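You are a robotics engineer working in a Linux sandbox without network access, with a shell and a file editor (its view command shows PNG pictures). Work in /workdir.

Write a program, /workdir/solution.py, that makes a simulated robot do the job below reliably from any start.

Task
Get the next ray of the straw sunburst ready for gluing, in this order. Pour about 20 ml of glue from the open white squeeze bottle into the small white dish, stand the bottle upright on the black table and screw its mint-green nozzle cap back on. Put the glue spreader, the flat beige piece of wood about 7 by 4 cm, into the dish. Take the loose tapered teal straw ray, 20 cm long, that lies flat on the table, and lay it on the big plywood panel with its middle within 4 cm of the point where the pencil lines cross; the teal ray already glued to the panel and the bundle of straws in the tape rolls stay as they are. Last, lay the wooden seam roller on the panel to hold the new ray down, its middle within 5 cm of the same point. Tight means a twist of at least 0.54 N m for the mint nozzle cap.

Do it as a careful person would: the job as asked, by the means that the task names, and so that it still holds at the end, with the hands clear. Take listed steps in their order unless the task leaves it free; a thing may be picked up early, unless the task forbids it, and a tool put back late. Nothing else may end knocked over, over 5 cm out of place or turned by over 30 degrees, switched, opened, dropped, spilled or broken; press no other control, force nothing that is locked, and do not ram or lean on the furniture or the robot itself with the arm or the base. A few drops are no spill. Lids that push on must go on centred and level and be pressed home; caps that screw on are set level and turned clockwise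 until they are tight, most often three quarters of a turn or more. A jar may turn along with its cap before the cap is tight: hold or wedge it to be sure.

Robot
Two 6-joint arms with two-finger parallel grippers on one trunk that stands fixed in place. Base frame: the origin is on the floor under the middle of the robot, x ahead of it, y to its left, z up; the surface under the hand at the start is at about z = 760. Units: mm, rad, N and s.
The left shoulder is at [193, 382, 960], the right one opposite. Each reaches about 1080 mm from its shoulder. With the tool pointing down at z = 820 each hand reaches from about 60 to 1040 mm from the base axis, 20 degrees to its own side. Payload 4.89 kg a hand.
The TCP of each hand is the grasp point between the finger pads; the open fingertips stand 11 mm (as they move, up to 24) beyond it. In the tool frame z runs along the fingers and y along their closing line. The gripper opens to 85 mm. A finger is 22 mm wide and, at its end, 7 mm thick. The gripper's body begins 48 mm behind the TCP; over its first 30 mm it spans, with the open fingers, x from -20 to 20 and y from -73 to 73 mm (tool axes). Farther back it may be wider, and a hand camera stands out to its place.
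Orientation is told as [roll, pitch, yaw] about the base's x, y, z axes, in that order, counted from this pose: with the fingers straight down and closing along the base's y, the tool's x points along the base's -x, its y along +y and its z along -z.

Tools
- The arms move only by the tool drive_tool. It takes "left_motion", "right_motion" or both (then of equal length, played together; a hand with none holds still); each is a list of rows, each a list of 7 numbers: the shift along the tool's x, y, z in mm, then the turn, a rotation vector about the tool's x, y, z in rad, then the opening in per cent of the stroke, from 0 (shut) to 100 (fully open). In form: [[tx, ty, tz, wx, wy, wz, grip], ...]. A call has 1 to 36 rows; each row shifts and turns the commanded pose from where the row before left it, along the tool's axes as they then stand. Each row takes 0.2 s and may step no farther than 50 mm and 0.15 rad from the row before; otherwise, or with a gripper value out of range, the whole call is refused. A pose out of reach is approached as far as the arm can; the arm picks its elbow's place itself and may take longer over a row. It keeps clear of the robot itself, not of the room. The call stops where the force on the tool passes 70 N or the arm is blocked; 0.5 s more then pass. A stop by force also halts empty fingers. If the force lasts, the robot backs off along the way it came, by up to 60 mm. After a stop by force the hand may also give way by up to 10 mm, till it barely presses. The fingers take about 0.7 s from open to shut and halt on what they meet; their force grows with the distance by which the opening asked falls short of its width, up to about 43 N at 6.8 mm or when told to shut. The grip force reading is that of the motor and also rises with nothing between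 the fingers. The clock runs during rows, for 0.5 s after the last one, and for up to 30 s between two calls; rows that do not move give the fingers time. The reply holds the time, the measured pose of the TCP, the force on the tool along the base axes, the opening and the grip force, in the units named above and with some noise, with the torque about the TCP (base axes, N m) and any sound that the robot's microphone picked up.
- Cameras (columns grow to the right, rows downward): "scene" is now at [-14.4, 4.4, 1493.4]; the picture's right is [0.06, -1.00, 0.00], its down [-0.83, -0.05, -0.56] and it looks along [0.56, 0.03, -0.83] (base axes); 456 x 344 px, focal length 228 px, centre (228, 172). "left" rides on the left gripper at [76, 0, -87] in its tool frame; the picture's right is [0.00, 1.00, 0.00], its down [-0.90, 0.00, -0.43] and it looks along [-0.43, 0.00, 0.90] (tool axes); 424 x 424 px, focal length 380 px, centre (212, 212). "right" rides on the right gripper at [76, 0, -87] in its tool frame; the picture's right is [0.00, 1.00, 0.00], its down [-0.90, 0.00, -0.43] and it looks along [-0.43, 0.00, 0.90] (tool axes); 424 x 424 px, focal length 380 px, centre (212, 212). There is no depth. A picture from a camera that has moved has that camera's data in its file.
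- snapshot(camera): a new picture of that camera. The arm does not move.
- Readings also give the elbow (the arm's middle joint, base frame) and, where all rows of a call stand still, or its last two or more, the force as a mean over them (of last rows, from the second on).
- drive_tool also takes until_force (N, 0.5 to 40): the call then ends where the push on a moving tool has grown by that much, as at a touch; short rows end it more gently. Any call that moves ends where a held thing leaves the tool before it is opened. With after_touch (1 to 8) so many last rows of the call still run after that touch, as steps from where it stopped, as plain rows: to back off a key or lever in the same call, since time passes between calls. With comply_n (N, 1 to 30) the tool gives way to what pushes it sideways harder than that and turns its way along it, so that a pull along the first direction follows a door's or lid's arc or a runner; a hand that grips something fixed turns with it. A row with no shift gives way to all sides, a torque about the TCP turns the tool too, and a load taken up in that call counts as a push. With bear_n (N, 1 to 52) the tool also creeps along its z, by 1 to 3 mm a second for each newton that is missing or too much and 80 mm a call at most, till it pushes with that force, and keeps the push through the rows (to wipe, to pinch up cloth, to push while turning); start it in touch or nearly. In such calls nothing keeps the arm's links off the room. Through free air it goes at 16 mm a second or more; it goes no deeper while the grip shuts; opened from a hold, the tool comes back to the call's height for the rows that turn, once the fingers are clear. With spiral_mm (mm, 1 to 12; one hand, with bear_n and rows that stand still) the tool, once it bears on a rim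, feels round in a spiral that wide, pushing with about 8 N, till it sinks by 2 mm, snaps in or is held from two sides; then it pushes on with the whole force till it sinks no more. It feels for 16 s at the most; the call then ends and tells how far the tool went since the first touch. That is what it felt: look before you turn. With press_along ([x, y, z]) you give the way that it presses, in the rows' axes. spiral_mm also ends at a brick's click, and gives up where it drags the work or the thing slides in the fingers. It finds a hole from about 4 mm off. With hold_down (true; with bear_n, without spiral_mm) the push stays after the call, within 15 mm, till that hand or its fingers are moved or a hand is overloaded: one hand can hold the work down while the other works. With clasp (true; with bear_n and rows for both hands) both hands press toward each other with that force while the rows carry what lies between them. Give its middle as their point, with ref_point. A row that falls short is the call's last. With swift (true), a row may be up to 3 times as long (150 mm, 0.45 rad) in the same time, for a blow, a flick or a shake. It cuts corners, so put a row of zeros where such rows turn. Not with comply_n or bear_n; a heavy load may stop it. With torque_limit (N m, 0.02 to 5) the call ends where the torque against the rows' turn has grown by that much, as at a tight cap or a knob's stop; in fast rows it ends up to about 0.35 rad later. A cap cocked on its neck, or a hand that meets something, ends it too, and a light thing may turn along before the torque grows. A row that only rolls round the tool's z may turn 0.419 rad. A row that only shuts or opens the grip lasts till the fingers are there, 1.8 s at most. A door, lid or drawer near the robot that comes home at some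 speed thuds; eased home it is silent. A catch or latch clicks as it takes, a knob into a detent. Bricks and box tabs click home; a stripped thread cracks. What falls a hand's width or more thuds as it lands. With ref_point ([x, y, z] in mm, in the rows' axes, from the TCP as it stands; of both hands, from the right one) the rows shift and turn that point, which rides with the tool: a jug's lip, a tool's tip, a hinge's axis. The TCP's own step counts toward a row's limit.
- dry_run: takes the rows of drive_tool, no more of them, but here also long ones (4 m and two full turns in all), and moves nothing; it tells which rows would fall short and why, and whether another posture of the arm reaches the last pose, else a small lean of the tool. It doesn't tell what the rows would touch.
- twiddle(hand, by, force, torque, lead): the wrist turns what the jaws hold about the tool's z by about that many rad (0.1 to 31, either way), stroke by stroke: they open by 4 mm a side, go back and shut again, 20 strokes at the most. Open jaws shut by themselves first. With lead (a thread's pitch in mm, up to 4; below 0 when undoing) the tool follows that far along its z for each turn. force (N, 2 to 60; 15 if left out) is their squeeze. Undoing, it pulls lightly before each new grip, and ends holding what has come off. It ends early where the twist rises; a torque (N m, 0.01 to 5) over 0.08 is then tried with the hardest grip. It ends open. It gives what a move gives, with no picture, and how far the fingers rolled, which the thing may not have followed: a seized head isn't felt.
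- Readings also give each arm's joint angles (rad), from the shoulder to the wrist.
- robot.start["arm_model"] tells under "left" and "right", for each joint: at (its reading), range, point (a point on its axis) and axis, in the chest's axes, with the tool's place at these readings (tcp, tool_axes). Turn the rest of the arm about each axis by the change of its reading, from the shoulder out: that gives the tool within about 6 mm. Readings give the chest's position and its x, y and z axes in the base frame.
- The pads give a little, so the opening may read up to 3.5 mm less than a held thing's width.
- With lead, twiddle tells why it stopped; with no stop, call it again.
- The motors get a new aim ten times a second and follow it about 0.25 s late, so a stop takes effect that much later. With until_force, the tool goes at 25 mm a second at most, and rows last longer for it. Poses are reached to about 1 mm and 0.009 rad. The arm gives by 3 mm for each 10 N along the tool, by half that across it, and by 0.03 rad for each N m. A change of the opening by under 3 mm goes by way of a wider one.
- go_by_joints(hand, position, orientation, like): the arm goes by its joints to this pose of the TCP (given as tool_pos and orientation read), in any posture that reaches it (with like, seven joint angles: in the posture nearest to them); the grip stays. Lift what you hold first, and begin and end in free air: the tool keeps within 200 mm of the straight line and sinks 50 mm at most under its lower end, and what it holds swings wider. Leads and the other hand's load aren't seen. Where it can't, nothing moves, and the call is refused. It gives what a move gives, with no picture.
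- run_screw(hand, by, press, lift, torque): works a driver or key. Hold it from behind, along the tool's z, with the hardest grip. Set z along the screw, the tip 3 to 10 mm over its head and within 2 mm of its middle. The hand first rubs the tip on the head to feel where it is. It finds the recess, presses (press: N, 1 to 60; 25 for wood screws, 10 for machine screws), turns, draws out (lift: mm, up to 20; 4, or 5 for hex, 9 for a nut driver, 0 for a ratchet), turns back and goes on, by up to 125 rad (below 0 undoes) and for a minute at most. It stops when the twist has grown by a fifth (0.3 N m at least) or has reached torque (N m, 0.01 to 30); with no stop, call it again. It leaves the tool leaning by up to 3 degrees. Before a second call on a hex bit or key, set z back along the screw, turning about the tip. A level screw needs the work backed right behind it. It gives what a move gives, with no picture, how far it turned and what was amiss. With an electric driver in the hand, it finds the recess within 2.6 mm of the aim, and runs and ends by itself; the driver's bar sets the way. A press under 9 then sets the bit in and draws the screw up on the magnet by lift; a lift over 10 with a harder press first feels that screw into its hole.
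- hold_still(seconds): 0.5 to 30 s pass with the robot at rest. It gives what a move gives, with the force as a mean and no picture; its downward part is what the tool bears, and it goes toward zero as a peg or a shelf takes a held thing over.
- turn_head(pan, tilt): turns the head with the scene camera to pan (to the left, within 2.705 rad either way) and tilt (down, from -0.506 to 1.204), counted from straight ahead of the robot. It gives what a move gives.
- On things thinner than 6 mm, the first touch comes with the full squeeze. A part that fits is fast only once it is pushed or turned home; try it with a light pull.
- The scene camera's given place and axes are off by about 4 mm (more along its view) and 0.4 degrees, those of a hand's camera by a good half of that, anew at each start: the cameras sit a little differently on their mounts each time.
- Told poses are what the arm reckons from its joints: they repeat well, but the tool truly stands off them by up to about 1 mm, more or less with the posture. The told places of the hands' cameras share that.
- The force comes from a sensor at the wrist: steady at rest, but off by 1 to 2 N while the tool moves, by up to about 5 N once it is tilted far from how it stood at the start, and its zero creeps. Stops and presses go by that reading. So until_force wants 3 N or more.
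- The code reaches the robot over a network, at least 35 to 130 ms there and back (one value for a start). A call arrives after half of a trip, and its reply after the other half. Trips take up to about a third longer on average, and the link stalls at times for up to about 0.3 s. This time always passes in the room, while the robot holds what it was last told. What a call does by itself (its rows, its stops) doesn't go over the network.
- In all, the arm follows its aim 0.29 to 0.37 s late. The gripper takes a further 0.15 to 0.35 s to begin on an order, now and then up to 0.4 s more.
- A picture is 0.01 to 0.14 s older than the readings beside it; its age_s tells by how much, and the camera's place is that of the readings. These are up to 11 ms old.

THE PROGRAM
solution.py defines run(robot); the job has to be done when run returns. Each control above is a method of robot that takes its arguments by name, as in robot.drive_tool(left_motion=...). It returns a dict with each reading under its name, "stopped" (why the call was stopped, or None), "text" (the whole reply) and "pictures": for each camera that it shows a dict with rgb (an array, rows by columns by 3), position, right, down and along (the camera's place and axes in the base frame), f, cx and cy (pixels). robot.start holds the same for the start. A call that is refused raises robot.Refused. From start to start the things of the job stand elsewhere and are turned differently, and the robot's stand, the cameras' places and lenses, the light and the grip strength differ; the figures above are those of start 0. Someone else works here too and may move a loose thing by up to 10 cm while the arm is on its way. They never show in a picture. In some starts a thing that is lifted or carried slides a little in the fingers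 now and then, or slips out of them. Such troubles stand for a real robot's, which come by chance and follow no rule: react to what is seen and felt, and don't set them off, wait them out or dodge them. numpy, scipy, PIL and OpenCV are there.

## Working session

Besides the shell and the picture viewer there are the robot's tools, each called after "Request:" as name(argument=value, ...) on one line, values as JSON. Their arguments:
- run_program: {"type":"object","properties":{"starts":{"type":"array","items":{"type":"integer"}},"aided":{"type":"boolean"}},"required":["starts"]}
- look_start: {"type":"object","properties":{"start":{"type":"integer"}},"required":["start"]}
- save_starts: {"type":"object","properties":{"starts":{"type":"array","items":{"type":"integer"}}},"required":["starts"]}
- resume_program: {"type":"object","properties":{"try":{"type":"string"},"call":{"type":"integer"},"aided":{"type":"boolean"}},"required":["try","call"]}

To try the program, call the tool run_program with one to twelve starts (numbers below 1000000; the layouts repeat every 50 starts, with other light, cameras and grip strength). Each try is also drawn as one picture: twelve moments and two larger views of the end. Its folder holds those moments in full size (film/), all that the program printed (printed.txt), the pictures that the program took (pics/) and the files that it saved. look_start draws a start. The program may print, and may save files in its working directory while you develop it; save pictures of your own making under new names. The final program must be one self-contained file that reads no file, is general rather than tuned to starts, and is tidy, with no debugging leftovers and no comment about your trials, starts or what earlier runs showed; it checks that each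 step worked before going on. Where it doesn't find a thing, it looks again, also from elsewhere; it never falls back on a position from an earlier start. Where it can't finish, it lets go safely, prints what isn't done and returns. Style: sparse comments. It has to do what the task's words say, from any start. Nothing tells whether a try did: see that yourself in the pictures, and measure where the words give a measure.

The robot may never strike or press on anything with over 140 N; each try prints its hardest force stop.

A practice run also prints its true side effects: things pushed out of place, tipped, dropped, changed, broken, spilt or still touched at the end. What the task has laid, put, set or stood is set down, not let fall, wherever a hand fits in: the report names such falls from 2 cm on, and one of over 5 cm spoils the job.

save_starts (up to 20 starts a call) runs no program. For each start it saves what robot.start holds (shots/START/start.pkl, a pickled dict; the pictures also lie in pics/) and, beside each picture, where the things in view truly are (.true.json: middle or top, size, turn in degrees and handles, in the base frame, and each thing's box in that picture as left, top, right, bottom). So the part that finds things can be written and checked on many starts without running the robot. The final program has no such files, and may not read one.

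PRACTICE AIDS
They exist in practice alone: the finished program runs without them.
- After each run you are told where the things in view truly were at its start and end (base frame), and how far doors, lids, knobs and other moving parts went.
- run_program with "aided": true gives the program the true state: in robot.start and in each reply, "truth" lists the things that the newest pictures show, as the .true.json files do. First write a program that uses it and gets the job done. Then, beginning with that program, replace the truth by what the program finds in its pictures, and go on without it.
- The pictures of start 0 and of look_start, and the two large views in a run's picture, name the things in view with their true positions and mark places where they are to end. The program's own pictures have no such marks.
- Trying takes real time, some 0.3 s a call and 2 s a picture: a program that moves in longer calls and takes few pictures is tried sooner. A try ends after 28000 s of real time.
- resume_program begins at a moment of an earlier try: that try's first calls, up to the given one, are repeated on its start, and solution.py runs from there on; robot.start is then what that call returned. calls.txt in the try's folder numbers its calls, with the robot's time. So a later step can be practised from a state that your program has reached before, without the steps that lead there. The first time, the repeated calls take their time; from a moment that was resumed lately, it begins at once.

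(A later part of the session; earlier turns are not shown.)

```bash
cd /workdir; ls runs/023_start112; cut -c1-150 runs/023_start112/log.txt; echo =====; grep -v -E "wait 0.5|0.04, 0.02" runs/023_start55/log.txt | cut -c1-260 | sed -n '8,130p'
```

```text
calls.txt
film
film.png
log.txt
map1.png
pics
printed.txt
solution.py
   match 0.91 [649.67 250.  ] 45
  [16 t65] right.feel [] -> False [374.8 -20.8 772.1] 0.0
  [17 t67] right.feel [] -> True [389.4 -20.5 771.7] 0.0
   match dish 0.97 [657.67 626.97] 0
   match bottle 1.00 [563.34 802.3 ] 0
   plan reach the bottle 1.52 cost 59
   match bottle 0.96 [565.34 807.8 ] 0
  [29 t94] left.grip [0] -> 70.1 [564.4 803.6 801.9] 70.1
   [30] truth bottle [565. 805. 862.] 21.0 0 off [ -0.  -1. -31.]
   plan stand the bottle 1.48 cost 0
   plan carry it (-0.0407 0 35) cost 33
   [34] truth bottle [506. 550. 901.] 19.0 0 off [ -0.  -2. -31.]
Trouble: the left hand did not get through: out of reach.
   plan carry it (0.0246 -180 35) cost 257
   [35] truth bottle [514. 551. 904.] 19.0 0 off [ -0.  -1. -31.]
   [36] truth bottle [514. 551. 860.] 19.0 0 off [  0.  -1. -31.]
  [36 t116] left.feel [] -> True [514.2 549.9 828.8] 70.1
   [37] truth bottle [514. 550. 833.] 18.0 0 off [ 0. -0. -4.]
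  [37 t118] left.grip [85.0] -> 85.1 [514.2 549.9 829. ] 85.1
  [39 t119] right.grip [85.0] -> 85.1 [ 350.3 -480.2 1136.7] 85.1
Trouble: the left hand did not get through: out of reach.
  [41 t121] left.grip [85.0] -> 85.1 [513.3 546.3 831. ] 85.1
  [43 t123] right.grip [85.0] -> 85.1 [ 350.3 -480.2 1136.7] 85.1
Trouble: the left hand did not get through: out of reach.
  [45 t125] left.grip [85.0] -> 85.1 [513.3 546.3 831. ] 85.1
  [47 t127] right.grip [85.0] -> 85.1 [ 350.3 -480.2 1136.7] 85.1
Trouble: the left hand did not get through: out of reach.
  [49 t129] left.grip [85.0] -> 85.1 [513.3 546.3 831. ] 85.1
  [51 t131] right.grip [85.0] -> 85.1 [ 350.3 -480.2 1136.7] 85.1
Not done: pour the glue and stand the bottle; screw the cap on; put the spreader in the dish; lay the ray; lay the roller on the ray.
=====
  [29 t85] left.grip [0] -> 69.1 [568.1 593.6 802.1] 69.1
   [30] truth bottle [571. 592. 863.] 150.0 0 off [ -3.   2. -31.]
   plan see the dish (1.31 320 -2.09) cost 48
36.4    plan pour -0.436 cost 0
   plan carry it (0.285 0 0) cost 0
   [34] truth bottle [695. 623. 876.] 166.0 1 off [ -3.   2. -31.] [ -52. -160.   36.]
   [35] truth bottle [644. 648. 851.] -175.0 70 off [-28.  12.  -7.] [  -1. -185.   61.]
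36.4    [37] truth bottle [642. 648. 843.] -156.0 80 off [-29.  12.  -2.] [   1. -184.   69.]
36.4 36.0 36.0 36.0 36.0 36.0 36.0 36.0 36.4 36.4 36.4 36.0 36.8 36.0 36.0 37.2 36.0 38.0 37.6 27.8 42.6 43.9 30.1 33.6 36.4 31.6 33.6    rim [717.39 612.68] 0.49
36.4 43.1 54.5 46.5 46.9 45.6 46.5 48.7 50.4 51.8 52.2 54.9 69.7    [117] truth bottle [641. 649. 844.] -161.0 78 off [-28.  12.  -3.] [   2. -185.   68.]
   wait 7 tq 0.02 t 154
66.2    [120] truth bottle [695. 623. 875.] 166.0 0 off [ -3.   2. -32.] [ -52. -159.   37.]
   plan stand the bottle -2.04 cost 8
   plan carry it (-1.6 -60 35) cost 46
   [125] truth bottle [450. 265. 869.] 75.0 0 off [  1.   3. -31.]
   [126] truth bottle [450. 265. 833.] 75.0 0 off [  1.   3. -31.]
  [126 t182] left.feel [] -> True [450.8 267.7 802.3] 69.1
  [127 t184] left.grip [85.0] -> 85.3 [450.8 267.7 802.3] 85.3
   plan hold the bottle 0.873 cost 4
   match bottle 0.90 [448.9 265.5] 0
  [136 t210] right.grip [0] -> 70.5 [446.1 261.5 803.9] 70.5
   match bottle 0.92 [448.4 266.5] 0
  [138 t213] left.twist [3.141592653589793, 0.3] -> None [451.6 264.2 951.7] 85.3
   match bottle 0.77 [450.4 266. ] 0
   plan reach the cap 2.7 cost 0
   match cap 0.93 [459.15 421.57] 0
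  [145 t228] left.feel [] -> False [461.4 421.5 786.2] 66.4
  [146 t229] left.grip [39] -> 41.6 [461.4 421.5 786.2] 41.6
  [147 t230] left.grip [62] -> 62.4 [461.4 421.5 786.3] 62.4
  [149 t236] left.grip [0] -> 42.4 [461.4 421.4 786.4] 42.4
   [150] truth cap [461. 421. 946.] 90.0 0 off [-1.  0.  1.] [ -15. -159. -142.]
   plan carry it (-0.0502 0 0) cost 0
   [151] truth cap [451. 267. 947.] 88.0 1 off [-1. -0.  0.] [  -5.   -5. -143.]
   [153] truth cap [450. 267. 932.] 88.0 1 off [-0. -0.  0.] [  -4.   -5. -128.]
  [153 t245] left.feel [] -> True [449.8 266.8 932.5] 42.4
  [155 t256] left.twist [np.float64(5.397), 0.12] -> None [451.2 265.8 932.4] 42.4
   [156] truth cap [460. 267. 925.] 137.0 22 off [-9. -1.  8.] [ -14.   -5. -121.]
  [156 t257] left.grip [52] -> 52.4 [451.2 265.8 932.5] 52.4
  [157 t261] left.twist [-5.4, 0.4] -> None [450.2 267.  930.2] 52.4
  [158 t263] left.grip [0] -> 43.2 [450.3 266.8 930.2] 43.2
   [159] truth cap [446. 274. 924.] -105.0 22 off [ 3. -7.  6.] [   1.  -12. -120.]
   [160] truth cap [455. 273. 924.] -172.0 22 off [-5. -6.  6.] [  -8.  -12. -120.]
  [160 t277] left.twist [np.float64(5.404), 0.12] -> None [449.8 266.8 929.8] 43.2
   [161] truth cap [450. 267. 924.] -169.0 1 off [-1.  0.  6.] [  -4.   -6. -120.]
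  [161 t279] left.grip [52] -> 51.6 [449.3 267.3 930.2] 51.6
  [162 t282] left.twist [-5.4, 0.4] -> None [450.1 266.5 928.2] 51.6
  [163 t284] left.grip [0] -> 42.4 [450.  266.4 928.4] 42.4
  [165 t295] left.twist [np.float64(5.402), 0.12] -> None [449.6 266.7 924.8] 42.4
  [166 t297] left.grip [52] -> 52.4 [449.8 266.5 924.8] 52.4
  [167 t300] left.twist [-5.4, 0.4] -> None [450.1 266.5 923.5] 52.4
  [168 t302] left.grip [0] -> 42.4 [450.  266.  923.7] 42.4
   [169] STOP stopped in row 20 (left hand): the torque grew by the amount asked; the commanded pose is now the measured one
  [169 t307] left.twist [np.float64(5.4), 0.12] -> stopped in row 20 (left hand): the torque grew by the amount asked; the commanded pose is now the measured one [449.9 265.8 922.6] 42.4
   [170] STOP it has come off its thread and is still held
   [170] truth cap [450. 266. 931.] -120.0 1 off [-1.  0.  3.] [  -3.   -4. -126.]
  [171 t347] left.grip [0] -> 42.4 [448.9 266.4 934. ] 42.4
   [172] truth cap [450. 267. 960.] -120.0 1 off [-2. -0.  3.] [  -3.   -5. -155.]
  [172 t350] left.feel [] -> False [448.5 266.7 963.2] 42.4
Trouble: the cap did not go down its thread.
   plan carry it (0.073 0 150) cost 166
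   [173] truth cap [463. 422. 824.] -115.0 0 off [-1. -0.  3.] [ -16. -160.  -19.]
   [174] truth cap [463. 422. 786.] -115.0 0 off [-1. -0.  3.] [ -16. -160.   19.]
  [174 t358] left.feel [] -> True [461.6 421.9 789.4] 42.4
  [175 t359] left.grip [58.4] -> 58.3 [461.5 421.9 789.3] 58.3
  [179 t370] right.grip [85.0] -> 85.3 [446.7 262.2 804.7] 85.3
   plan hold the bottle 0.873 cost 4
   match bottle 0.90 [448.9  266.75] 0
  [188 t398] right.grip [0] -> 70.5 [445.8 262.7 803.5] 70.5
   match bottle 0.92 [447.9  267.75] 0
  [190 t401] left.twist [3.141592653589793, 0.3] -> None [449.3 266.6 951.1] 58.3
   match bottle 0.75 [450.4  267.25] 0
   plan reach the cap 2.7 cost 0
   match cap 0.92 [462.48 423.57] 0
  [197 t415] left.feel [] -> False [461.6 422.5 785.5] 65.9
  [198 t416] left.grip [39] -> 42.1 [461.5 422.5 785.4] 42.1
  [199 t418] left.grip [62] -> 62.4 [461.6 422.5 785.5] 62.4
  [201 t423] left.grip [0] -> 42.4 [460.4 422.4 785.5] 42.4
   [202] truth cap [462. 422. 948.] -115.0 1 off [-2.  0. -1.] [ -16. -159. -144.]
   plan carry it (-0.0521 0 0) cost 0
   [203] truth cap [451. 268. 948.] -119.0 1 off [-1. -0. -2.] [  -5.   -5. -144.]
   [205] truth cap [451. 268. 932.] -119.0 1 off [-1. -0. -1.] [  -5.   -5. -128.]
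  [205 t432] left.feel [] -> True [449.7 267.6 930.6] 42.4
   [206] truth cap [449. 268. 922.] -6.0 0 off [-0. -1. -1.] [  -3.   -5. -119.]
  [207 t443] left.twist [np.float64(5.397), 0.12] -> None [449.1 267.4 920.2] 42.4
  [208 t445] left.grip [52] -> 52.4 [448.9 267.3 920.2] 52.4
  [209 t449] left.twist [-5.4, 0.4] -> None [449.7 267.4 919.2] 52.4
  [210 t450] left.grip [0] -> 42.4 [449.8 267.2 919.4] 42.4
   [211] STOP stopped in row 28 (left hand): the torque grew by the amount asked; the commanded pose is now the measured one
  [211 t457] left.twist [np.float64(5.407), 0.12] -> stopped in row 28 (left hand): the torque grew by the amount asked; the commanded pose is now the measured one [449.  267.2 917.7] 42.4
  [227 t475] left.grip [60] -> 60.5 [449.7 267.8 917.4] 60.5
  [229 t477] right.grip [85.0] -> 85.3 [446.1 263.1 803.7] 85.3
   match dish 0.95 [717.54 620.04] 0
   match spreader 0.97 [733.86 489.73] 72
   plan move the spreader (left (0 0 0) 0) cost 0
   match spreader 0.96 [731.86 489.73] 72
  [241 t502] left.feel [] -> True [732.7 489.5 780.4] 48.3
  [243 t504] left.grip [0] -> 31.6 [732.6 489.4 783.2] 31.6
   [244] truth spreader [733. 488. 804.] -108.0 0 off [-0.  1. 21.]
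   plan carry it (-1.26 0 0) cost 0
   [245] truth spreader [716. 621. 805.] -180.0 0 off [ 1. -1. 21.]
   rim [716.11 618.88] 1.00
   held [716.18 621.54] [717.54 620.04 806.4 ]
   [247] truth spreader [715. 618. 781.] -180.0 0 off [ 2. -0. 22.]
   [248] truth spreader [715. 618. 777.] -180.0 0 off [ 2. -0. 26.]
  [248 t511] left.grip [44] -> 44.3 [716.5 617.9 802.5] 44.3
   match spreader 0.48 [756.54 620.04] 85
   match roller 0.93 [563.77 -99.02] 182
   match ray 0.55 [ 994.5 1026.9] 86
Trouble: the right hand cannot reach [ 993. 1002.  880.].
  [264 t551] left.grip [85.0] -> 84.8 [ 381.1  599.5 1142.2] 84.8
  [265 t552] right.grip [85.0] -> 85.3 [ 350.  -479.7 1141.2] 85.3
   match roller 0.93 [563.77 -99.02] 182
   match ray 0.54 [ 995.5 1028.9] 86
Trouble: the right hand cannot reach [ 994. 1004.  880.].
  [273 t573] left.grip [85.0] -> 84.8 [ 379.9  599.6 1137.7] 84.8
  [274 t574] right.grip [85.0] -> 85.3 [ 350.6 -480.3 1139.2] 85.3
   match roller 0.93 [563.77 -99.02] 182
   match ray 0.55 [992.5 971.9] 268
Trouble: the right hand cannot reach [993. 997. 880.].
  [282 t596] left.grip [85.0] -> 84.8 [ 380.3  599.6 1139.4] 84.8
  [283 t596] right.grip [85.0] -> 85.3 [ 349.6 -479.8 1139.8] 85.3
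   match roller 0.92 [563.77 -97.68] 183
   match ray 0.55 [ 994.5 1028.9] 86
```

```bash
cd /workdir; wc -l src/*.py; cat src/a_geom.py src/c_hand.py
```

```text
  124 src/a_geom.py
  289 src/b_see.py
  118 src/c_hand.py
  173 src/d_bench.py
  289 src/e_glue.py
  223 src/f_flat.py
   29 src/g_run.py
 1245 total
"""Pour glue, cap the bottle, put the spreader in the dish, lay the straw ray and the roller."""
import contextlib
import functools
import itertools

import cv2
import numpy as np
from scipy import ndimage
from scipy.optimize import least_squares
from scipy.spatial.transform import Rotation

# Sizes in mm. Profiles are (height, radius).
TABLE = 760.0
PANEL_TOP = TABLE + 9
BOTTLE = np.array([(0, 28), (10, 31.5), (20, 34), (35, 35.5), (45, 35), (55, 33), (70, 29.5),
                   (90, 25.3), (110, 21.7), (128, 18.5), (132, 17.3), (146, 17.3)])
BOTTLE_HEIGHT, NECK_RADIUS = BOTTLE[-1]
DISH_HEIGHT, DISH_RADIUS, DISH_FOOT, DISH_FLARE = 26.5, 46.1, 30.75, 0.5
CAP_RADIUS = 21.0

UP = np.array([0.0, 0.0, 1.0])
FINGERS_DOWN = np.diag([-1.0, 1.0, -1.0])
CAMERA_AT = np.array([76.0, 0.0, -87.0])
STROKE = 85.0
JOINT_LOW = np.array([-2.967, -1.658, 0.035, -1.152, -2.967, -3.054])
JOINT_HIGH = np.array([2.967, 1.955, 2.862, 4.765, 2.967, 3.054])
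deg = np.radians
norm = np.linalg.norm


class Trouble(Exception):
    """A step did not work."""


def at(xy, z):
    return np.array([xy[0], xy[1], z], float)


def heading(angle):
    return np.array([np.cos(angle), np.sin(angle), 0.0])


def bearing(v):
    return np.arctan2(v[1], v[0])


def wrap(angle):
    return (angle + np.pi) % (2 * np.pi) - np.pi


def turn(axis, angle):
    c, s = np.cos(angle), np.sin(angle)
    return np.array({'x': [[1, 0, 0], [0, c, -s], [0, s, c]],
                     'y': [[c, 0, s], [0, 1, 0], [-s, 0, c]],
                     'z': [[c, -s, 0], [s, c, 0], [0, 0, 1]]}[axis])


def tool(yaw, lean=0.0, roll=0.0):
    """Fingers down, then leaning toward the heading yaw; the camera is on the rear side."""
    return turn('z', yaw) @ turn('x', roll) @ turn('y', -lean) @ FINGERS_DOWN


def fingertip(opening):
    """How far the fingertips stand beyond the TCP."""
    return 57.15 * np.sqrt(1 - (opening / 114.3 - 0.103) ** 2) - 32.85


def tip_depth(R, opening):
    """How far the lowest corner of the fingers lies under the TCP."""
    return 11 * abs(R[2, 0]) + (opening / 2 + 7) * abs(R[2, 1]) - fingertip(opening) * R[2, 2]


def shoulder(hand):
    return np.array([60.0, 420.0 if hand == 'left' else -420.0, 960.0])


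def posture(hand, p, R):
    """Joint angles and the wrist's and elbow's places for a tool pose, or None."""
    s = -1 if hand == 'left' else 1
    base, z = shoulder(hand), R[:, 2]
    wrist = p - 242 * z
    reach = norm((wrist - base)[:2])
    if reach < 140:
        return None
    pan = bearing(wrist - base) - np.arcsin(s * 134 / reach)
    ahead, across = heading(pan), heading(pan + np.pi / 2)
    link = np.cross(z, across)
    sine = norm(link)
    link /= sine
    knuckle = wrist - 100 * link - s * 134 * across
    u, v = (knuckle - base) @ ahead, (knuckle - base)[2]
    cosine = (u * u + v * v - 425 ** 2 - 392 ** 2) / (2 * 425 * 392)
    if abs(cosine) > 1:
        return None
    bend = np.arccos(cosine)
    lift = np.arctan2(u, v) - np.arctan2(392 * np.sin(bend), 425 + 392 * cosine)
    pitch = (lift + bend - np.arctan2(-link[2], link @ ahead) + 1.335) % (2 * np.pi) - 1.335
    q = np.array([s * pan, lift, bend, pitch, np.arctan2(sine, s * z @ across),
                  np.arctan2(s * np.cross(-link, R[:, 0]) @ z, -link @ R[:, 0])])
    elbow = base + 425 * (np.sin(lift) * ahead + np.cos(lift) * UP)
    return q, [wrist - 100 * link, knuckle, (2 * knuckle + elbow) / 3]


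def pose_at(hand, q):
    s = -1 if hand == 'left' else 1
    ahead, across = heading(s * q[0]), heading(s * q[0] + np.pi / 2)
    pitch = q[1] + q[2] - q[3]
    link = np.cos(pitch) * ahead - np.sin(pitch) * UP
    z = np.cos(q[4]) * s * across + np.sin(q[4]) * np.cross(across, link)
    x = -link * np.cos(q[5]) + s * np.sin(q[5]) * np.cross(z, -link)
    arm = sum(length * (np.sin(a) * ahead + np.cos(a) * UP) for length, a in ((425, q[1]), (392, q[1] + q[2])))
    return shoulder(hand) + arm + s * 134 * across + 100 * link + 242 * z, np.c_[x, np.cross(z, x), z]


def margin(hand, *poses):
    """Least room to a joint limit or a straight wrist over the poses; below 0 is out of reach."""
    room = np.inf
    for p, R in poses:
        found = posture(hand, p, R)
        if found is None:
            return -1.0
        q = found[0]
        room = min(room, (q - JOINT_LOW).min(), (JOINT_HIGH - q).min(), q[4] - 0.1)
    return room


class Link:
    """The robot and its newest readings."""

    def __init__(self, robot):
        self.robot, self.readings = robot, robot.start

    def call(self, control, **arguments):
        try:
            reply = getattr(self.robot, control)(**arguments)
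        except self.robot.Refused as refusal:
            raise Trouble(f'{control} was refused: {refusal}')
        if 'left_tool_pos' in reply:
            self.readings = reply
        return reply

    def wait(self, seconds):
        return self.call('hold_still', seconds=seconds)


class Hand:
    def __init__(self, link, name):
        self.link, self.name = link, name
        self.asked = STROKE
        self.taken_at = self.width = None

    def read(self, what):
        return np.array(self.link.readings[f'{self.name}_{what}'], float)

    def pose(self):
        return self.read('tool_pos'), Rotation.from_euler('xyz', self.read('orientation')).as_matrix() @ FINGERS_DOWN

    def opening(self):
        return float(self.read('opening'))

    def drive(self, steps, **options):
        """Plays rows of six numbers; returns why the call was stopped, or None."""
        rows = [[*map(float, step), 100 * self.asked / STROKE] for step in steps]
        for first in range(0, len(rows), 36):
            reply = self.link.call('drive_tool', **{f'{self.name}_motion': rows[first:first + 36]}, **options)
            if reply['stopped']:
                if 'left the tool' in reply['stopped']:
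                    self.taken_at = None
                return reply['stopped']
        if self.holds() and abs(self.opening() - self.width) > 3.5:
            self.width = self.opening()
            return 'the held thing slid in the fingers'
        return None

    def steps(self, way, step, angle):
        p, R = self.pose()
        steps = []
        for goal, facing in way:
            spin = Rotation.from_matrix(R.T @ facing).as_rotvec()
            count = max(1, int(np.ceil(max(norm(goal - p) / step, norm(spin) / angle))))
            for _ in range(count):
                steps.append([*R.T @ (goal - p) / count, *spin / count])
                R = R @ Rotation.from_rotvec(spin / count).as_matrix()
            p = goal
        return steps

    def go(self, *way, step=40.0, angle=0.12):
        """Straight moves through the poses."""
        stopped = self.drive(self.steps(way, step, angle))
        if stopped or norm(self.pose()[0] - way[-1][0]) > 12:
            raise Trouble(f'the {self.name} hand did not get through: {stopped or "out of reach"}')

    def shift(self, by, step=30.0):
        p, R = self.pose()
        self.go((p + by, R), step=step)

    def feel(self, by, force=4.0, step=4.0):
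        """Moves on until a touch; tells whether there was one."""
        p, R = self.pose()
        return bool(self.drive(self.steps([(p + by, R)], step, 0.1), until_force=force))

    def travel(self, p, R, *onward):
        """A move by the joints through free air, then straight on through further poses."""
        if margin(self.name, (p, R)) < 0:
            raise Trouble(f'the {self.name} hand cannot reach {p.round()}')
        start, end = np.delete(self.read('joint angles'), 2), posture(self.name, p, R)[0]
        count = int(max(np.max(abs(end - start) * [18, 18, 14, 9, 9, 8]), 1))
        way = [pose_at(self.name, start + (end - start) * k / count) for k in range(1, count)]
        self.go(*way, (p, R), *onward, step=48, angle=0.145)

    def rise(self, z):
        """Goes up to the height z, drawing in toward the shoulder where the reach runs out."""
        p, R = self.pose()
        if p[2] < z - 5:
            inward = heading(bearing(shoulder(self.name) - p))
            self.go((next((goal for goal in (at(p, z) + d * inward for d in range(0, 300, 15))
                           if margin(self.name, (goal, R)) > 0.1), at(p, z)), R))

    def grip(self, width):
        self.asked = width
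        self.drive([np.zeros(6)])
        return self.opening()

    def take(self, least, most):
        """Shuts the fingers; tells whether they hold a thing of such a width."""
        self.width = self.grip(0)
        self.taken_at = self.pose() if least < self.width < most else None
        return self.holds()

    def holds(self):
        return self.taken_at is not None and self.opening() > 0.3

    def release(self, width):
        self.taken_at = None
        self.grip(width)

    def twist(self, by, step, **options):
        count = max(1, int(np.ceil(abs(by) / step)))
        return self.drive([(0, 0, 0, 0, 0, by / count)] * count, **options)

    def look(self):
        return View(self.link.call('snapshot', camera=self.name)['pictures'][self.name], self.opening())
```

```bash
cd /workdir; cat src/d_bench.py src/g_run.py; cat dev.py
```

```text
CRUISE = TABLE + 330
REST = {'left': np.array([380.0, 600.0, TABLE + 380]), 'right': np.array([350.0, -480.0, TABLE + 380])}
SURVEY = {'right': [(480, 30), (480, -260)], 'left': [(480, 230), (480, 900), (480, 620)]}
LOW_VIEW = np.array([420.0, 440.0, TABLE + 230]), tool(0, deg(25))
SEARCH = [np.array([x, y], float) for x in (560, 880) for y in (-300, -50, 200, 450, 700, 900)]
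POSTS = {'bottle': (35, 185), 'dish': (47, 27), 'cap': (21, 52)}


def cheapest(options, cost, what):
    costs = [cost(option) for option in options]
    if not np.isfinite(min(costs, default=np.inf)):
        raise Trouble(f'there is no way to {what}')
    return options[int(np.argmin(costs))]


class Bench:
    """The two hands and what is known of the table."""

    def __init__(self, robot):
        self.link = Link(robot)
        self.hands = {name: Hand(self.link, name) for name in ('left', 'right')}
        self.left, self.right = self.hands.values()
        self.space = Space()
        self.places = {}
        self.panel = self.edge = None

    def rest(self, hand):
        if norm(hand.pose()[0] - REST[hand.name]) > 20:
            hand.rise(CRUISE)
            hand.travel(REST[hand.name], tool(0))

    def take_turn(self, name):
        """The named hand, with the other one out of its way."""
        self.rest(self.right if name == 'left' else self.left)
        return self.hands[name]

    def nearer_hand(self, xy):
        return self.take_turn('left' if xy[1] > 50 else 'right')

    def approach(self, hand, p, R):
        """Comes down from above to a pose in free air."""
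        here, facing = hand.pose()
        if norm(here - p) > 160 or np.trace(facing.T @ R) < 2.9:
            hand.rise(CRUISE - 50)
            inward = heading(bearing(shoulder(hand.name) - p))
            ups = [at(p, max(p[2], CRUISE - 50)) + d * inward for d in range(0, 300, 15)]
            hand.travel(next((up for up in ups if margin(hand.name, (up, R)) > 0.08), p), R, (p, R))
        else:
            hand.go((p, R))

    def look_at(self, hand, xy, height=CRUISE - TABLE, swing=0.0):
        """A view from above, leaning outward where the place is far."""
        out = bearing(xy - shoulder(hand.name)[:2])
        for lean in deg([0, 10, 20, 30, 40, 50]):
            R = tool(out, lean) @ turn('z', swing)
            p = at(xy, TABLE) - height / np.cos(lean) * R[:, 2] + 0.15 * height * R[:, 0]
            if margin(hand.name, (p, R)) > 0.2:
                break
        if not hand.holds():
            hand.asked = STROKE
        self.approach(hand, p, R)
        view = hand.look()
        self.space.carve(view)
        return view

    def spot(self, name, view, near, within):
        score, xy, angle = SHAPES[name].match(view, near, within)
        if score >= SHAPES[name].enough:
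            self.places[name] = xy, angle
        return score >= SHAPES[name].enough

    def survey(self):
        views = []
        for name, stops in SURVEY.items():
            for xy in stops:
                self.hands[name].travel(at(xy, TABLE + 410), tool(0))
                views.append(self.hands[name].look())
                self.space.carve(views[-1])
        self.left.travel(*LOW_VIEW)
        self.space.carve(self.left.look())
        for name, shape in SHAPES.items():
            score, xy, angle = max((shape.match(view) for view in views), key=lambda found: found[0])
            if score >= shape.enough:
                self.places[name] = xy, angle
        for xy in [None] + SEARCH:
            if xy is not None:
                views.append(self.look_at(self.nearer_hand(xy), xy, 380))
            score, middle, angle = PANEL.match(Mosaic(views), (750, 250), 400)
            if score >= PANEL.enough:
                self.panel = middle, angle
                return
        raise Trouble('the panel was not found')

    def find(self, name, hand=None):
        """Looks for a thing where it was last seen, then round that place, then all over the table."""
        last = self.places[name][0] if name in self.places else self.panel[0] + (400, 0)
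        spots = [(last, swing) for swing in (0.0, 1.2, -1.2) if name in self.places]
        spots += [(xy, 0.0) for xy in sorted(SEARCH, key=lambda xy: norm(xy - last))]
        for xy, swing in spots:
            if self.spot(name, self.look_at(hand or self.nearer_hand(xy), xy, swing=swing), xy, 220):
                return self.places[name]
        raise Trouble(f'the {name} was not found')

    def feel_edge(self):
        """Touches the table's front edge with the shut fingers."""
        hand, (middle, angle) = self.take_turn('right'), self.panel
        front = middle[0] - 201 * abs(np.cos(angle)) - 125 * abs(np.sin(angle))
        hand.asked = 0
        for x in front - np.arange(45, 250, 60):
            self.approach(hand, np.array([x, middle[1] - 270, TABLE + 60]), tool(0))
            if not hand.feel(-48 * UP) and hand.feel(np.array([100.0, 0, 0])):
                self.edge = hand.pose()[0][0] + 11
                hand.shift(np.array([-20.0, 0, 0]))
                return hand.shift(80 * UP)
            hand.shift(60 * UP)
        raise Trouble("the table's edge was not found")

    def bare_room(self, views, grid):
        """For each point of a grid on the table, how far the nearest thing or the front edge is."""
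        taken = ndimage.binary_opening(Mosaic(views).maybe('thing', grid) > 0.5, np.ones((2, 2)))
        taken |= grid[..., 0] < self.edge
        return ndimage.distance_transform_edt(np.pad(~taken, 1))[1:-1, 1:-1] * norm(grid[1, 0] - grid[0, 0])

    def map_tall_things(self):
        self.space.update(self.panel, [self.places[name][0] for name in POSTS if name in self.places])

    def crowding(self, hand, poses, load=(), but=()):
        posts = [(self.places[name][0], *size) for name, size in POSTS.items()
                 if name in self.places and name not in but]
        return sum(self.space.crowding(hand.name, p, R, load, posts) for p, R in poses)

    def strain(self, hand, poses, load=(), but=()):
        """The cost of poses: nearness to the arm's limits and to things."""
        room = margin(hand.name, *poses)
        return np.inf if room < 0.1 else 100 * max(0.4 - room, 0) + self.crowding(hand, poses, load, but)

    def carry(self, hand, p1, R1, load, but=()):
        """Takes the held thing to a pose, low and level, by the way with most room."""
        p0, R0 = hand.pose()
        swing = bearing((R1 @ R0.T)[:, 0])
        across = heading(bearing(p1 - p0) + np.pi / 2)

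        def way(spin, aside, lift):
            return [(p0 + t * (p1 - p0) + aside * np.sin(np.pi * t) * across + lift * min(1, 6 * t, 6 - 6 * t) * UP,
                     turn('z', (t - 1) * spin) @ R1) for t in np.linspace(0, 1, 13)[1:]]

        def cost(option):
            poses = way(*option)
            if margin(hand.name, *poses) < 0.05:
                return np.inf
            if np.abs(np.diff([posture(hand.name, *pose)[0] for pose in [(p0, R0)] + poses], axis=0)).max() > 2:
                return np.inf
            return 0.2 * abs(option[1]) + 0.6 * option[2] + self.crowding(hand, poses, load, but)

        options = list(itertools.product((swing, swing - np.copysign(2 * np.pi, swing)),
                                         (0, 60, -60, 120, -120, 180, -180), (0, 35, 70, 150, 260)))
        hand.go(*way(*cheapest(options, cost, 'carry it')), step=28, angle=0.13)

    def let_go(self):
        """Sets held things back down where they were taken, opens the hands and draws them clear."""
        for hand in self.hands.values():
            with contextlib.suppress(Trouble):
                if hand.holds() and norm(hand.pose()[0] - hand.taken_at[0]) > 5:
                    with contextlib.suppress(Trouble):
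                        self.carry(hand, hand.taken_at[0] + 40 * UP, hand.taken_at[1], [((0, 0, 20), 35)])
                    hand.feel(min(hand.taken_at[0][2] - hand.pose()[0][2] - 5, -5) * UP)
                hand.release(min(hand.opening() + 16, STROKE))
                p, R = hand.pose()
                if p[2] < TABLE + 220:
                    hand.shift(-70 * R[:, 2], step=15)
                self.rest(hand)


def attempt(bench, step, times=4):
    """Tries a step anew after trouble; tells whether it got done."""
    for _ in range(times):
        try:
            step()
            return True
        except Trouble as trouble:
            print(f'Trouble: {trouble}.')
            bench.let_go()
    return False


def run(robot):
    bench = Bench(robot)
    glue, layout = Glue(bench), Layout(bench)
    steps = [('look over the table', bench.survey),
             ("find the table's edge", bench.feel_edge),
             ('pour the glue and stand the bottle', glue.pour),
             ('screw the cap on', glue.cap_bottle),
             ('put the spreader in the dish', layout.place_spreader),
             ('lay the ray', layout.lay_ray),
             ('lay the roller on the ray', layout.lay_roller)]
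    for index, (_, step) in enumerate(steps):
        if not attempt(bench, step):
            print('Not done: ' + '; '.join(name for name, _ in steps[index:]) + '.')
            return
    print('All done.')


_NAMES={'bottle':'white glue bottle','dish':'white glue dish','cap':'mint nozzle cap','spreader':'veneer glue spreader','roller':'wooden seam roller','ray':'cut teal ray'}
np.set_printoptions(suppress=True,precision=2,linewidth=200)
_call=Link.call
def _logged(self,control,**a):
    r=_call(self,control,**a);self.n=getattr(self,'n',0)+1
    if r.get('stopped') and 'as much as was asked' not in r['stopped']: print('   [%d] STOP %s'%(self.n,r['stopped'][:150]))
    for k in r:
        if ('sound' in k or 'heard' in k) and r[k]: print('   [%d] %s %s'%(self.n,k,r[k]))
    if 'truth' in r:
        seen=self.__dict__.setdefault('T',{})
        for t in r['truth']:
            for k,n in _NAMES.items():
                if t['name']==n:
                    c=np.array(t['centre'])
                    if k in seen and norm(c-seen[k]['centre'])>2.5: print('   [%d] truth %s'%(self.n,k),c,t.get('yaw'),t.get('tilt'),'off',*[(self.readings[h+'_tool_pos']-c).round() for h in('left','right') if norm(self.readings[h+'_tool_pos']-c)<450])
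                    seen[k]=t
    return r
Link.call=_logged
_match=Shape.match
def _m(self,view,*a):
    r=_match(self,view,*a)
    if a: print('   match',*[k for k,s in SHAPES.items() if s is self],'%.2f'%r[0],r[1],'%.0f'%np.degrees(r[2]))
    return r
Shape.match=_m
def _trace(cls,name):
    f=getattr(cls,name)
    def g(self,*a,**k):
        r=f(self,*a,**k);l=self.link
        print('  [%d t%.0f] %s.%s'%(l.n,l.readings['time'],getattr(self,'name',''),name),[x for x in a if isinstance(x,(str,int,float))],'->',r,*((self.pose()[0],self.opening()) if cls is Hand else ()))
        return r
    setattr(cls,name,g)
for _n in('grip','feel'):_trace(Hand,_n)
def _f(o): return '('+' '.join(map(_f,o))+')' if isinstance(o,tuple) else getattr(o,'name',None) or '%.3g'%o
_cheap=cheapest
def cheapest(options,cost,what):
    o=_cheap(options,cost,what);print('   plan',what,_f(o),'cost %.0f'%cost(o));return o


_upd=Space.update
def _u(self,*a):
    _upd(self,*a);solid=self.clearance==0;h=(solid*np.arange(1,17)).max(2)[::-1,::-1]
    im=cv2.applyColorMap((h*14).astype(np.uint8),cv2.COLORMAP_TURBO);im[h==0]=0
    self.k=getattr(self,'k',0)+1;cv2.imwrite('map%d.png'%self.k,im.repeat(5,0).repeat(5,1))
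Space.update=_u

_gd=glue_in_dish
def glue_in_dish(v,n):
    r=_gd(v,n);print(r[1] and round(float(r[1]),1),end=' ');return r
_fr=fit_rim
def fit_rim(v,n,a,pl):
    r=_fr(v,n,a,pl)
    if pl>1 or r[1]<.5: print('   rim',r[0],'%.2f'%r[1])
    return r
_hs=held_spreader
def held_spreader(*a):
    r=_hs(*a);print('   held',r,a[1]);return r
_trace(Hand,'twist')
_w=Link.wait
def _wait(self,s):
    r=_w(self,s);print('   wait',s,'tq',r['left_torque'][2],'t %.0f'%r['time']);return r
Link.wait=_wait
_run=run
def run(robot):
    import io,sys
    out=io.StringIO()
    try:
        with contextlib.redirect_stdout(out): _run(robot)
    finally:
        open('log.txt','w').write(out.getvalue())
        print('\n'.join(l[:170] for l in out.getvalue().splitlines() if any(k in l for k in ('Trouble','done','left the','force on'))))
```

```bash
cd /workdir; cat src/e_glue.py
```

```text
WANTED_ML = 20.0
GAUGE_BIAS_ML = 2.0  # the wall's shadow hides the edge of a low pool
TIGHT, TIGHT_ENOUGH = 0.78, 0.6
BELLY = 42.0
BOTTLE_GRIP = tool(0, deg(62)) @ turn('z', np.pi)
BOTTLE_LOAD = [(BOTTLE_GRIP.T @ (2, 0, z - BELLY), r) for z, r in ((20, 30), (70, 30), (130, 18))]
STEADYING_WAYS = deg(np.arange(-60, 120, 5))
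CAP_GRIP = 26.0
CAP_HOME = 131.5


def bottle_pose(foot, axes):
    """The left hand's pose for a bottle with that foot and those axes."""
    return foot + axes @ (-2, 0, BELLY), axes @ BOTTLE_GRIP


def side_way(xy, way):
    """The left hand's poses from above the bottle's mouth down to its belly."""
    p, R = bottle_pose(at(xy, TABLE), turn('z', way))
    back = p - 40 * heading(way)
    return [(back + 135 * UP, R), (back + 22 * UP, R), (p, R)]


def pour_pose(dish, way, tilt):
    """The bottle tilted toward the heading way, with its lip over the dish."""
    axes = turn('z', way) @ turn('y', tilt)
    height, radius = BOTTLE.T
    sag = np.max((BOTTLE_HEIGHT - height) * np.cos(tilt) + (radius - NECK_RADIUS) * np.sin(tilt))
    lip = at(dish, TABLE + DISH_HEIGHT + 15 + sag) - 8 * heading(way)
    return bottle_pose(lip - axes @ (NECK_RADIUS, 0, BOTTLE_HEIGHT), axes)


def watch_pose(xy, way, distance, roll):
    """A hand's pose whose camera looks at the far wall of a dish."""
    R = tool(way, deg(25))
    along = R @ (-0.43, 0, 0.903)
    R = Rotation.from_rotvec(roll * along).as_matrix() @ R
    return at(xy, TABLE + 30) - distance * along - R @ CAMERA_AT, R


def steadying_way(xy, way):
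    """The right hand's poses from above and behind the bottle to its belly."""
    R = tool(way, deg(55))
    p = at(xy, TABLE + 40) - 6 * R[:, 2]
    return [(p - 110 * heading(way) + 120 * UP, R), (p - 70 * heading(way) + 15 * UP, R), (p, R)]


class Glue:
    """Pouring from the bottle, standing it and capping it."""

    def __init__(self, bench):
        self.bench, self.link, self.left, self.right = bench, bench.link, bench.left, bench.right
        self.ml_goal = None

    def side_ways(self, xy, side):
        """Headings for the left hand's side grip; its last joint cannot pass from one side to the other."""
        return list(bearing(xy - shoulder('left')[:2]) - side * deg(np.arange(30, 110, 5)))

    def take_bottle(self):
        """Takes it in the pouring grip; where there is no room for that, moves it to a free place first."""
        bench, hand = self.bench, self.left
        for _ in range(6):
            xy = bench.find('bottle')[0]
            bench.take_turn('left')
            bench.map_tall_things()
            pouring = self.side_ways(xy, 1)
            way = cheapest(pouring + self.side_ways(xy, -1), lambda way: 40 * (way not in pouring)
                           + bench.strain(hand, side_way(xy, way), but=['bottle']), 'reach the bottle')
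            bench.approach(hand, *side_way(xy, way)[0])
            if bench.spot('bottle', hand.look(), xy, 40) and norm(bench.places['bottle'][0] - xy) < 14:
                poses = side_way((bench.places['bottle'][0] + xy) / 2, way)
                hand.go(*poses, step=18)
                if not hand.take(64, 75):
                    hand.release(STROKE)
                    hand.go(*poses[::-1], step=18)
                    continue
                hand.shift(30 * UP, step=10)
                if way in pouring:
                    return
                self.stand_bottle()
        raise Trouble('the bottle could not be gripped')

    def watch(self):
        """Sets the right camera on the dish; returns the dish's middle and content."""
        bench = self.bench
        options = list(itertools.product(deg([75, 60, 90]), (320, 370, 430, 500), deg(np.arange(-180, 180, 30))))
        for _ in range(5):
            xy = bench.places['dish'][0]
            option = cheapest(options, lambda option: 0.15 * option[1] + 30 * abs(option[0] - deg(75))
                              + bench.strain(self.right, [watch_pose(xy, *option)]), 'see the dish')
            self.right.asked = STROKE
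            bench.approach(self.right, *watch_pose(xy, *option))
            view = self.right.look()
            middle, ml = glue_in_dish(view, xy)
            if ml is not None:
                bench.places['dish'] = middle, 0.0
                return middle, ml
            if not bench.spot('dish', view, xy, 150) or norm(bench.places['dish'][0] - xy) < 10:
                options = [other for other in options if other[0] != option[0]] or options
        raise Trouble('the level in the dish could not be seen')

    def pour(self):
        bench, hand = self.bench, self.left
        if self.ml_goal is None:
            bench.find('dish')
        self.take_bottle()
        for _ in range(6):
            dish, ml = self.watch()
            self.ml_goal = self.ml_goal or ml + WANTED_ML + GAUGE_BIAS_ML
            if ml > self.ml_goal - 2:
                return self.stand_bottle()
            way = cheapest(deg(np.arange(-70, 30, 5)), lambda way: 20 * abs(way + deg(25)) + bench.strain(
                hand, [pour_pose(dish, way, tilt) for tilt in deg(np.arange(0, 101, 10))],
                BOTTLE_LOAD, ['bottle', 'dish']), 'pour')
            bench.carry(hand, *pour_pose(dish, way, 0), BOTTLE_LOAD, ['bottle', 'dish'])
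            tilting = [pour_pose(dish, way, tilt) for tilt in deg(np.arange(0, 71, 10))]
            hand.go(*tilting, step=25, angle=0.09)
            try:
                enough = self.dose(dish, way)
            finally:
                hand.go(*tilting[::-1], step=25, angle=0.09)
            if enough:
                return self.stand_bottle()
        raise Trouble('the dish did not stay in its place')

    def dose(self, dish, way):
        """Tilts on in small steps till enough has run out; False if the dish is gone from its place."""
        hand, tilt = self.left, deg(80)

        def missing():
            for _ in range(2):
                middle, ml = glue_in_dish(self.right.look(), dish)
                if ml is not None and norm(middle - dish) < 6:
                    return self.ml_goal - ml
            return None

        for _ in range(6):
            lack = [missing()]
            if lack[0] is None or lack[0] < 2:
                return lack[0] is not None
            while lack[-1] is not None and lack[-1] > 1 and tilt < deg(120):
                if len(lack) < 4 or lack[-4] - lack[-1] < (2.5 if lack[-1] > 7 else 1.2):
                    tilt += deg(0.4)
                hand.go(pour_pose(dish, way, tilt), step=15, angle=0.06)
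                lack.append(missing())
            hand.go(pour_pose(dish, way, tilt - deg(14)), step=25, angle=0.13)
            self.link.wait(7)
            tilt -= deg(0.8)
        raise Trouble('too little glue came out')

    def stand_bottle(self):
        """Stands it near the front edge, where the other hand can hold it."""
        bench, hand = self.bench, self.left
        side = np.sign(hand.read('joint angles')[6])

        def left_cost(xy, way):
            return bench.strain(hand, side_way(xy, way), but=['bottle'])

        for y in bench.panel[0][1] - np.array([0, 200, 400]):
            middle = np.array([bench.edge + 48, y])
            grid = plane(middle, 200, 4.0)(TABLE)
            room = bench.bare_room([bench.look_at(self.right, middle)], grid)
            best = (room > 40) & (grid[..., 0] < bench.edge + 54)
            best &= np.where(best, room, 0) == ndimage.maximum_filter(np.where(best, room, 0), 11)
            for xy in sorted(grid[best][:, :2], key=lambda xy: -xy[1]):
                ways = self.side_ways(xy, side)
                if min(self.steadying_cost(xy, way) for way in STEADYING_WAYS) < 60 \
                        and min(left_cost(xy, way) for way in ways) < 60:
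                    bench.rest(self.right)
                    return self.set_bottle(xy, cheapest(ways, lambda way: left_cost(xy, way), 'stand the bottle'))
        raise Trouble('there is no room to stand the bottle')

    def set_bottle(self, xy, way):
        hand, poses = self.left, side_way(xy, way)
        p, R = poses[-1]
        self.bench.carry(hand, p + 35 * UP, R, BOTTLE_LOAD, ['bottle'])
        if not hand.feel(-50 * UP, step=3) or hand.pose()[0][2] > p[2] + 6.5:
            raise Trouble('the bottle did not come down on the bare table')
        self.bench.places['bottle'] = xy, 0.0
        hand.release(STROKE)
        hand.go(*poses[-2::-1], step=18)

    def steadying_cost(self, xy, way):
        poses = steadying_way(xy, way)
        camera = poses[-1][0] + poses[-1][1] @ CAMERA_AT
        return self.bench.strain(self.right, poses, but=['bottle']) + max(camera[0] + 25 - self.bench.edge, 0) \
            + 20 * abs(way - bearing(xy - shoulder('right')[:2]))

    def cap_yaw(self, xy, roll):
        """The yaw at which the left hand, pointing down over xy, has its last joint at roll."""
        return roll - posture('left', at(xy, TABLE + 160), tool(0))[0][5]

    def see_neck(self, xy):
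        return self.bench.places['bottle'][0] if self.bench.spot('bottle', self.left.look(), xy, 40) else None

    def steady_bottle(self):
        """The right hand holds the standing bottle; returns its way there."""
        bench = self.bench
        for attempt in range(5):
            xy = (bench.find('bottle') if attempt else bench.places['bottle'])[0]
            bench.map_tall_things()
            way = cheapest(STEADYING_WAYS, lambda way: self.steadying_cost(xy, way), 'hold the bottle')
            poses = steadying_way(xy, way)
            bench.take_turn('right').asked = STROKE
            bench.approach(self.right, *poses[0])
            self.right.go(poses[1], step=25)
            bench.approach(self.left, at(xy, TABLE + BOTTLE_HEIGHT + 45), tool(self.cap_yaw(xy, np.pi / 2)))
            now = self.see_neck(xy)
            if now is not None and norm(now - xy) < 12:
                self.right.go(*steadying_way(now, way)[1:], step=15)
                if self.right.take(64, 75):
                    # Views from opposite sides cancel the camera's own error.
                    first = self.see_neck(now)
                    self.left.twist(np.pi, 0.3)
                    second = self.see_neck(now)
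                    if first is not None and second is not None:
                        bench.places['bottle'] = (first + second) / 2, 0.0
                        return poses
                self.right.release(STROKE)
            self.right.go(*poses[1::-1], step=25)
        raise Trouble('the bottle could not be held')

    def take_cap(self):
        bench, hand = self.bench, self.left
        for attempt in range(5):
            xy = (bench.find('cap', hand) if attempt or 'cap' not in bench.places else bench.places['cap'])[0]
            yaw = cheapest(self.cap_yaw(xy, deg(np.arange(150, -60, -15))), lambda yaw: bench.strain(
                hand, [(at(xy, TABLE + CAP_GRIP), tool(yaw - back)) for back in (0, np.pi / 4, np.pi / 2)],
                but=['cap']), 'reach the cap')
            R = tool(yaw - np.pi / 2)
            bench.approach(hand, at(xy, TABLE + 95), R)
            if bench.spot('cap', hand.look(), xy, 40) and norm(bench.places['cap'][0] - xy) < 12:
                p = at((bench.places['cap'][0] + xy) / 2, TABLE + CAP_GRIP)
                hand.asked = 66
                hand.go((p + 20 * UP, R))
                if not hand.feel(-20 * UP):
                    # A first pinch at right angles centres the cap both ways.
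                    hand.grip(39)
                    hand.grip(62)
                    hand.go((p, tool(yaw)))
                    if hand.take(38, 46):
                        return
                hand.release(66)
                hand.shift(70 * UP)
        raise Trouble('the cap could not be gripped')

    def screw_on(self):
        bench, hand = self.bench, self.left
        neck, taken_at = bench.places['bottle'][0], hand.taken_at
        grip = taken_at[0][2] - TABLE
        above = TABLE + BOTTLE_HEIGHT + grip + 15
        hand.go((at(taken_at[0], above), taken_at[1]), step=25)
        bench.carry(hand, at(neck, above), tool(self.cap_yaw(neck, 2.7)), (), ['bottle', 'cap'])
        slack = self.link.wait(0.5)['left_torque'][2]
        hand.feel(-40 * UP, step=2)
        if not hand.holds():
            raise Trouble('the cap slipped out')
        hand.taken_at = None
        for _ in range(5):
            if hand.twist(hand.read('joint angles')[6] + 2.7, 0.12, bear_n=5, torque_limit=0.3):
                break
            hand.grip(52)
            hand.twist(-5.4, 0.4)
            hand.grip(0)
        if hand.pose()[0][2] - grip - TABLE > CAP_HOME + 2:
            self.link.call('twiddle', hand='left', by=-4 * np.pi, force=40, lead=-3)
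            if hand.take(38, 46) and not hand.feel(30 * UP, force=12):
                hand.taken_at = taken_at
            raise Trouble('the cap did not go down its thread')
        torques = []
        while len(torques) < 15:
            torques.append(self.link.wait(0.5)['left_torque'][2] - slack)
            if torques[-1] >= TIGHT:
                break
            hand.twist(0.04, 0.02)
        if max(torques) < TIGHT_ENOUGH:
            raise Trouble('the cap did not get tight')

    def cap_bottle(self):
        poses = self.steady_bottle()
        self.take_cap()
        self.screw_on()
        self.left.release(60)
        self.left.shift(80 * UP)
        del self.bench.places['cap']
        self.right.release(STROKE)
        self.right.go(*poses[1::-1], step=20)
```

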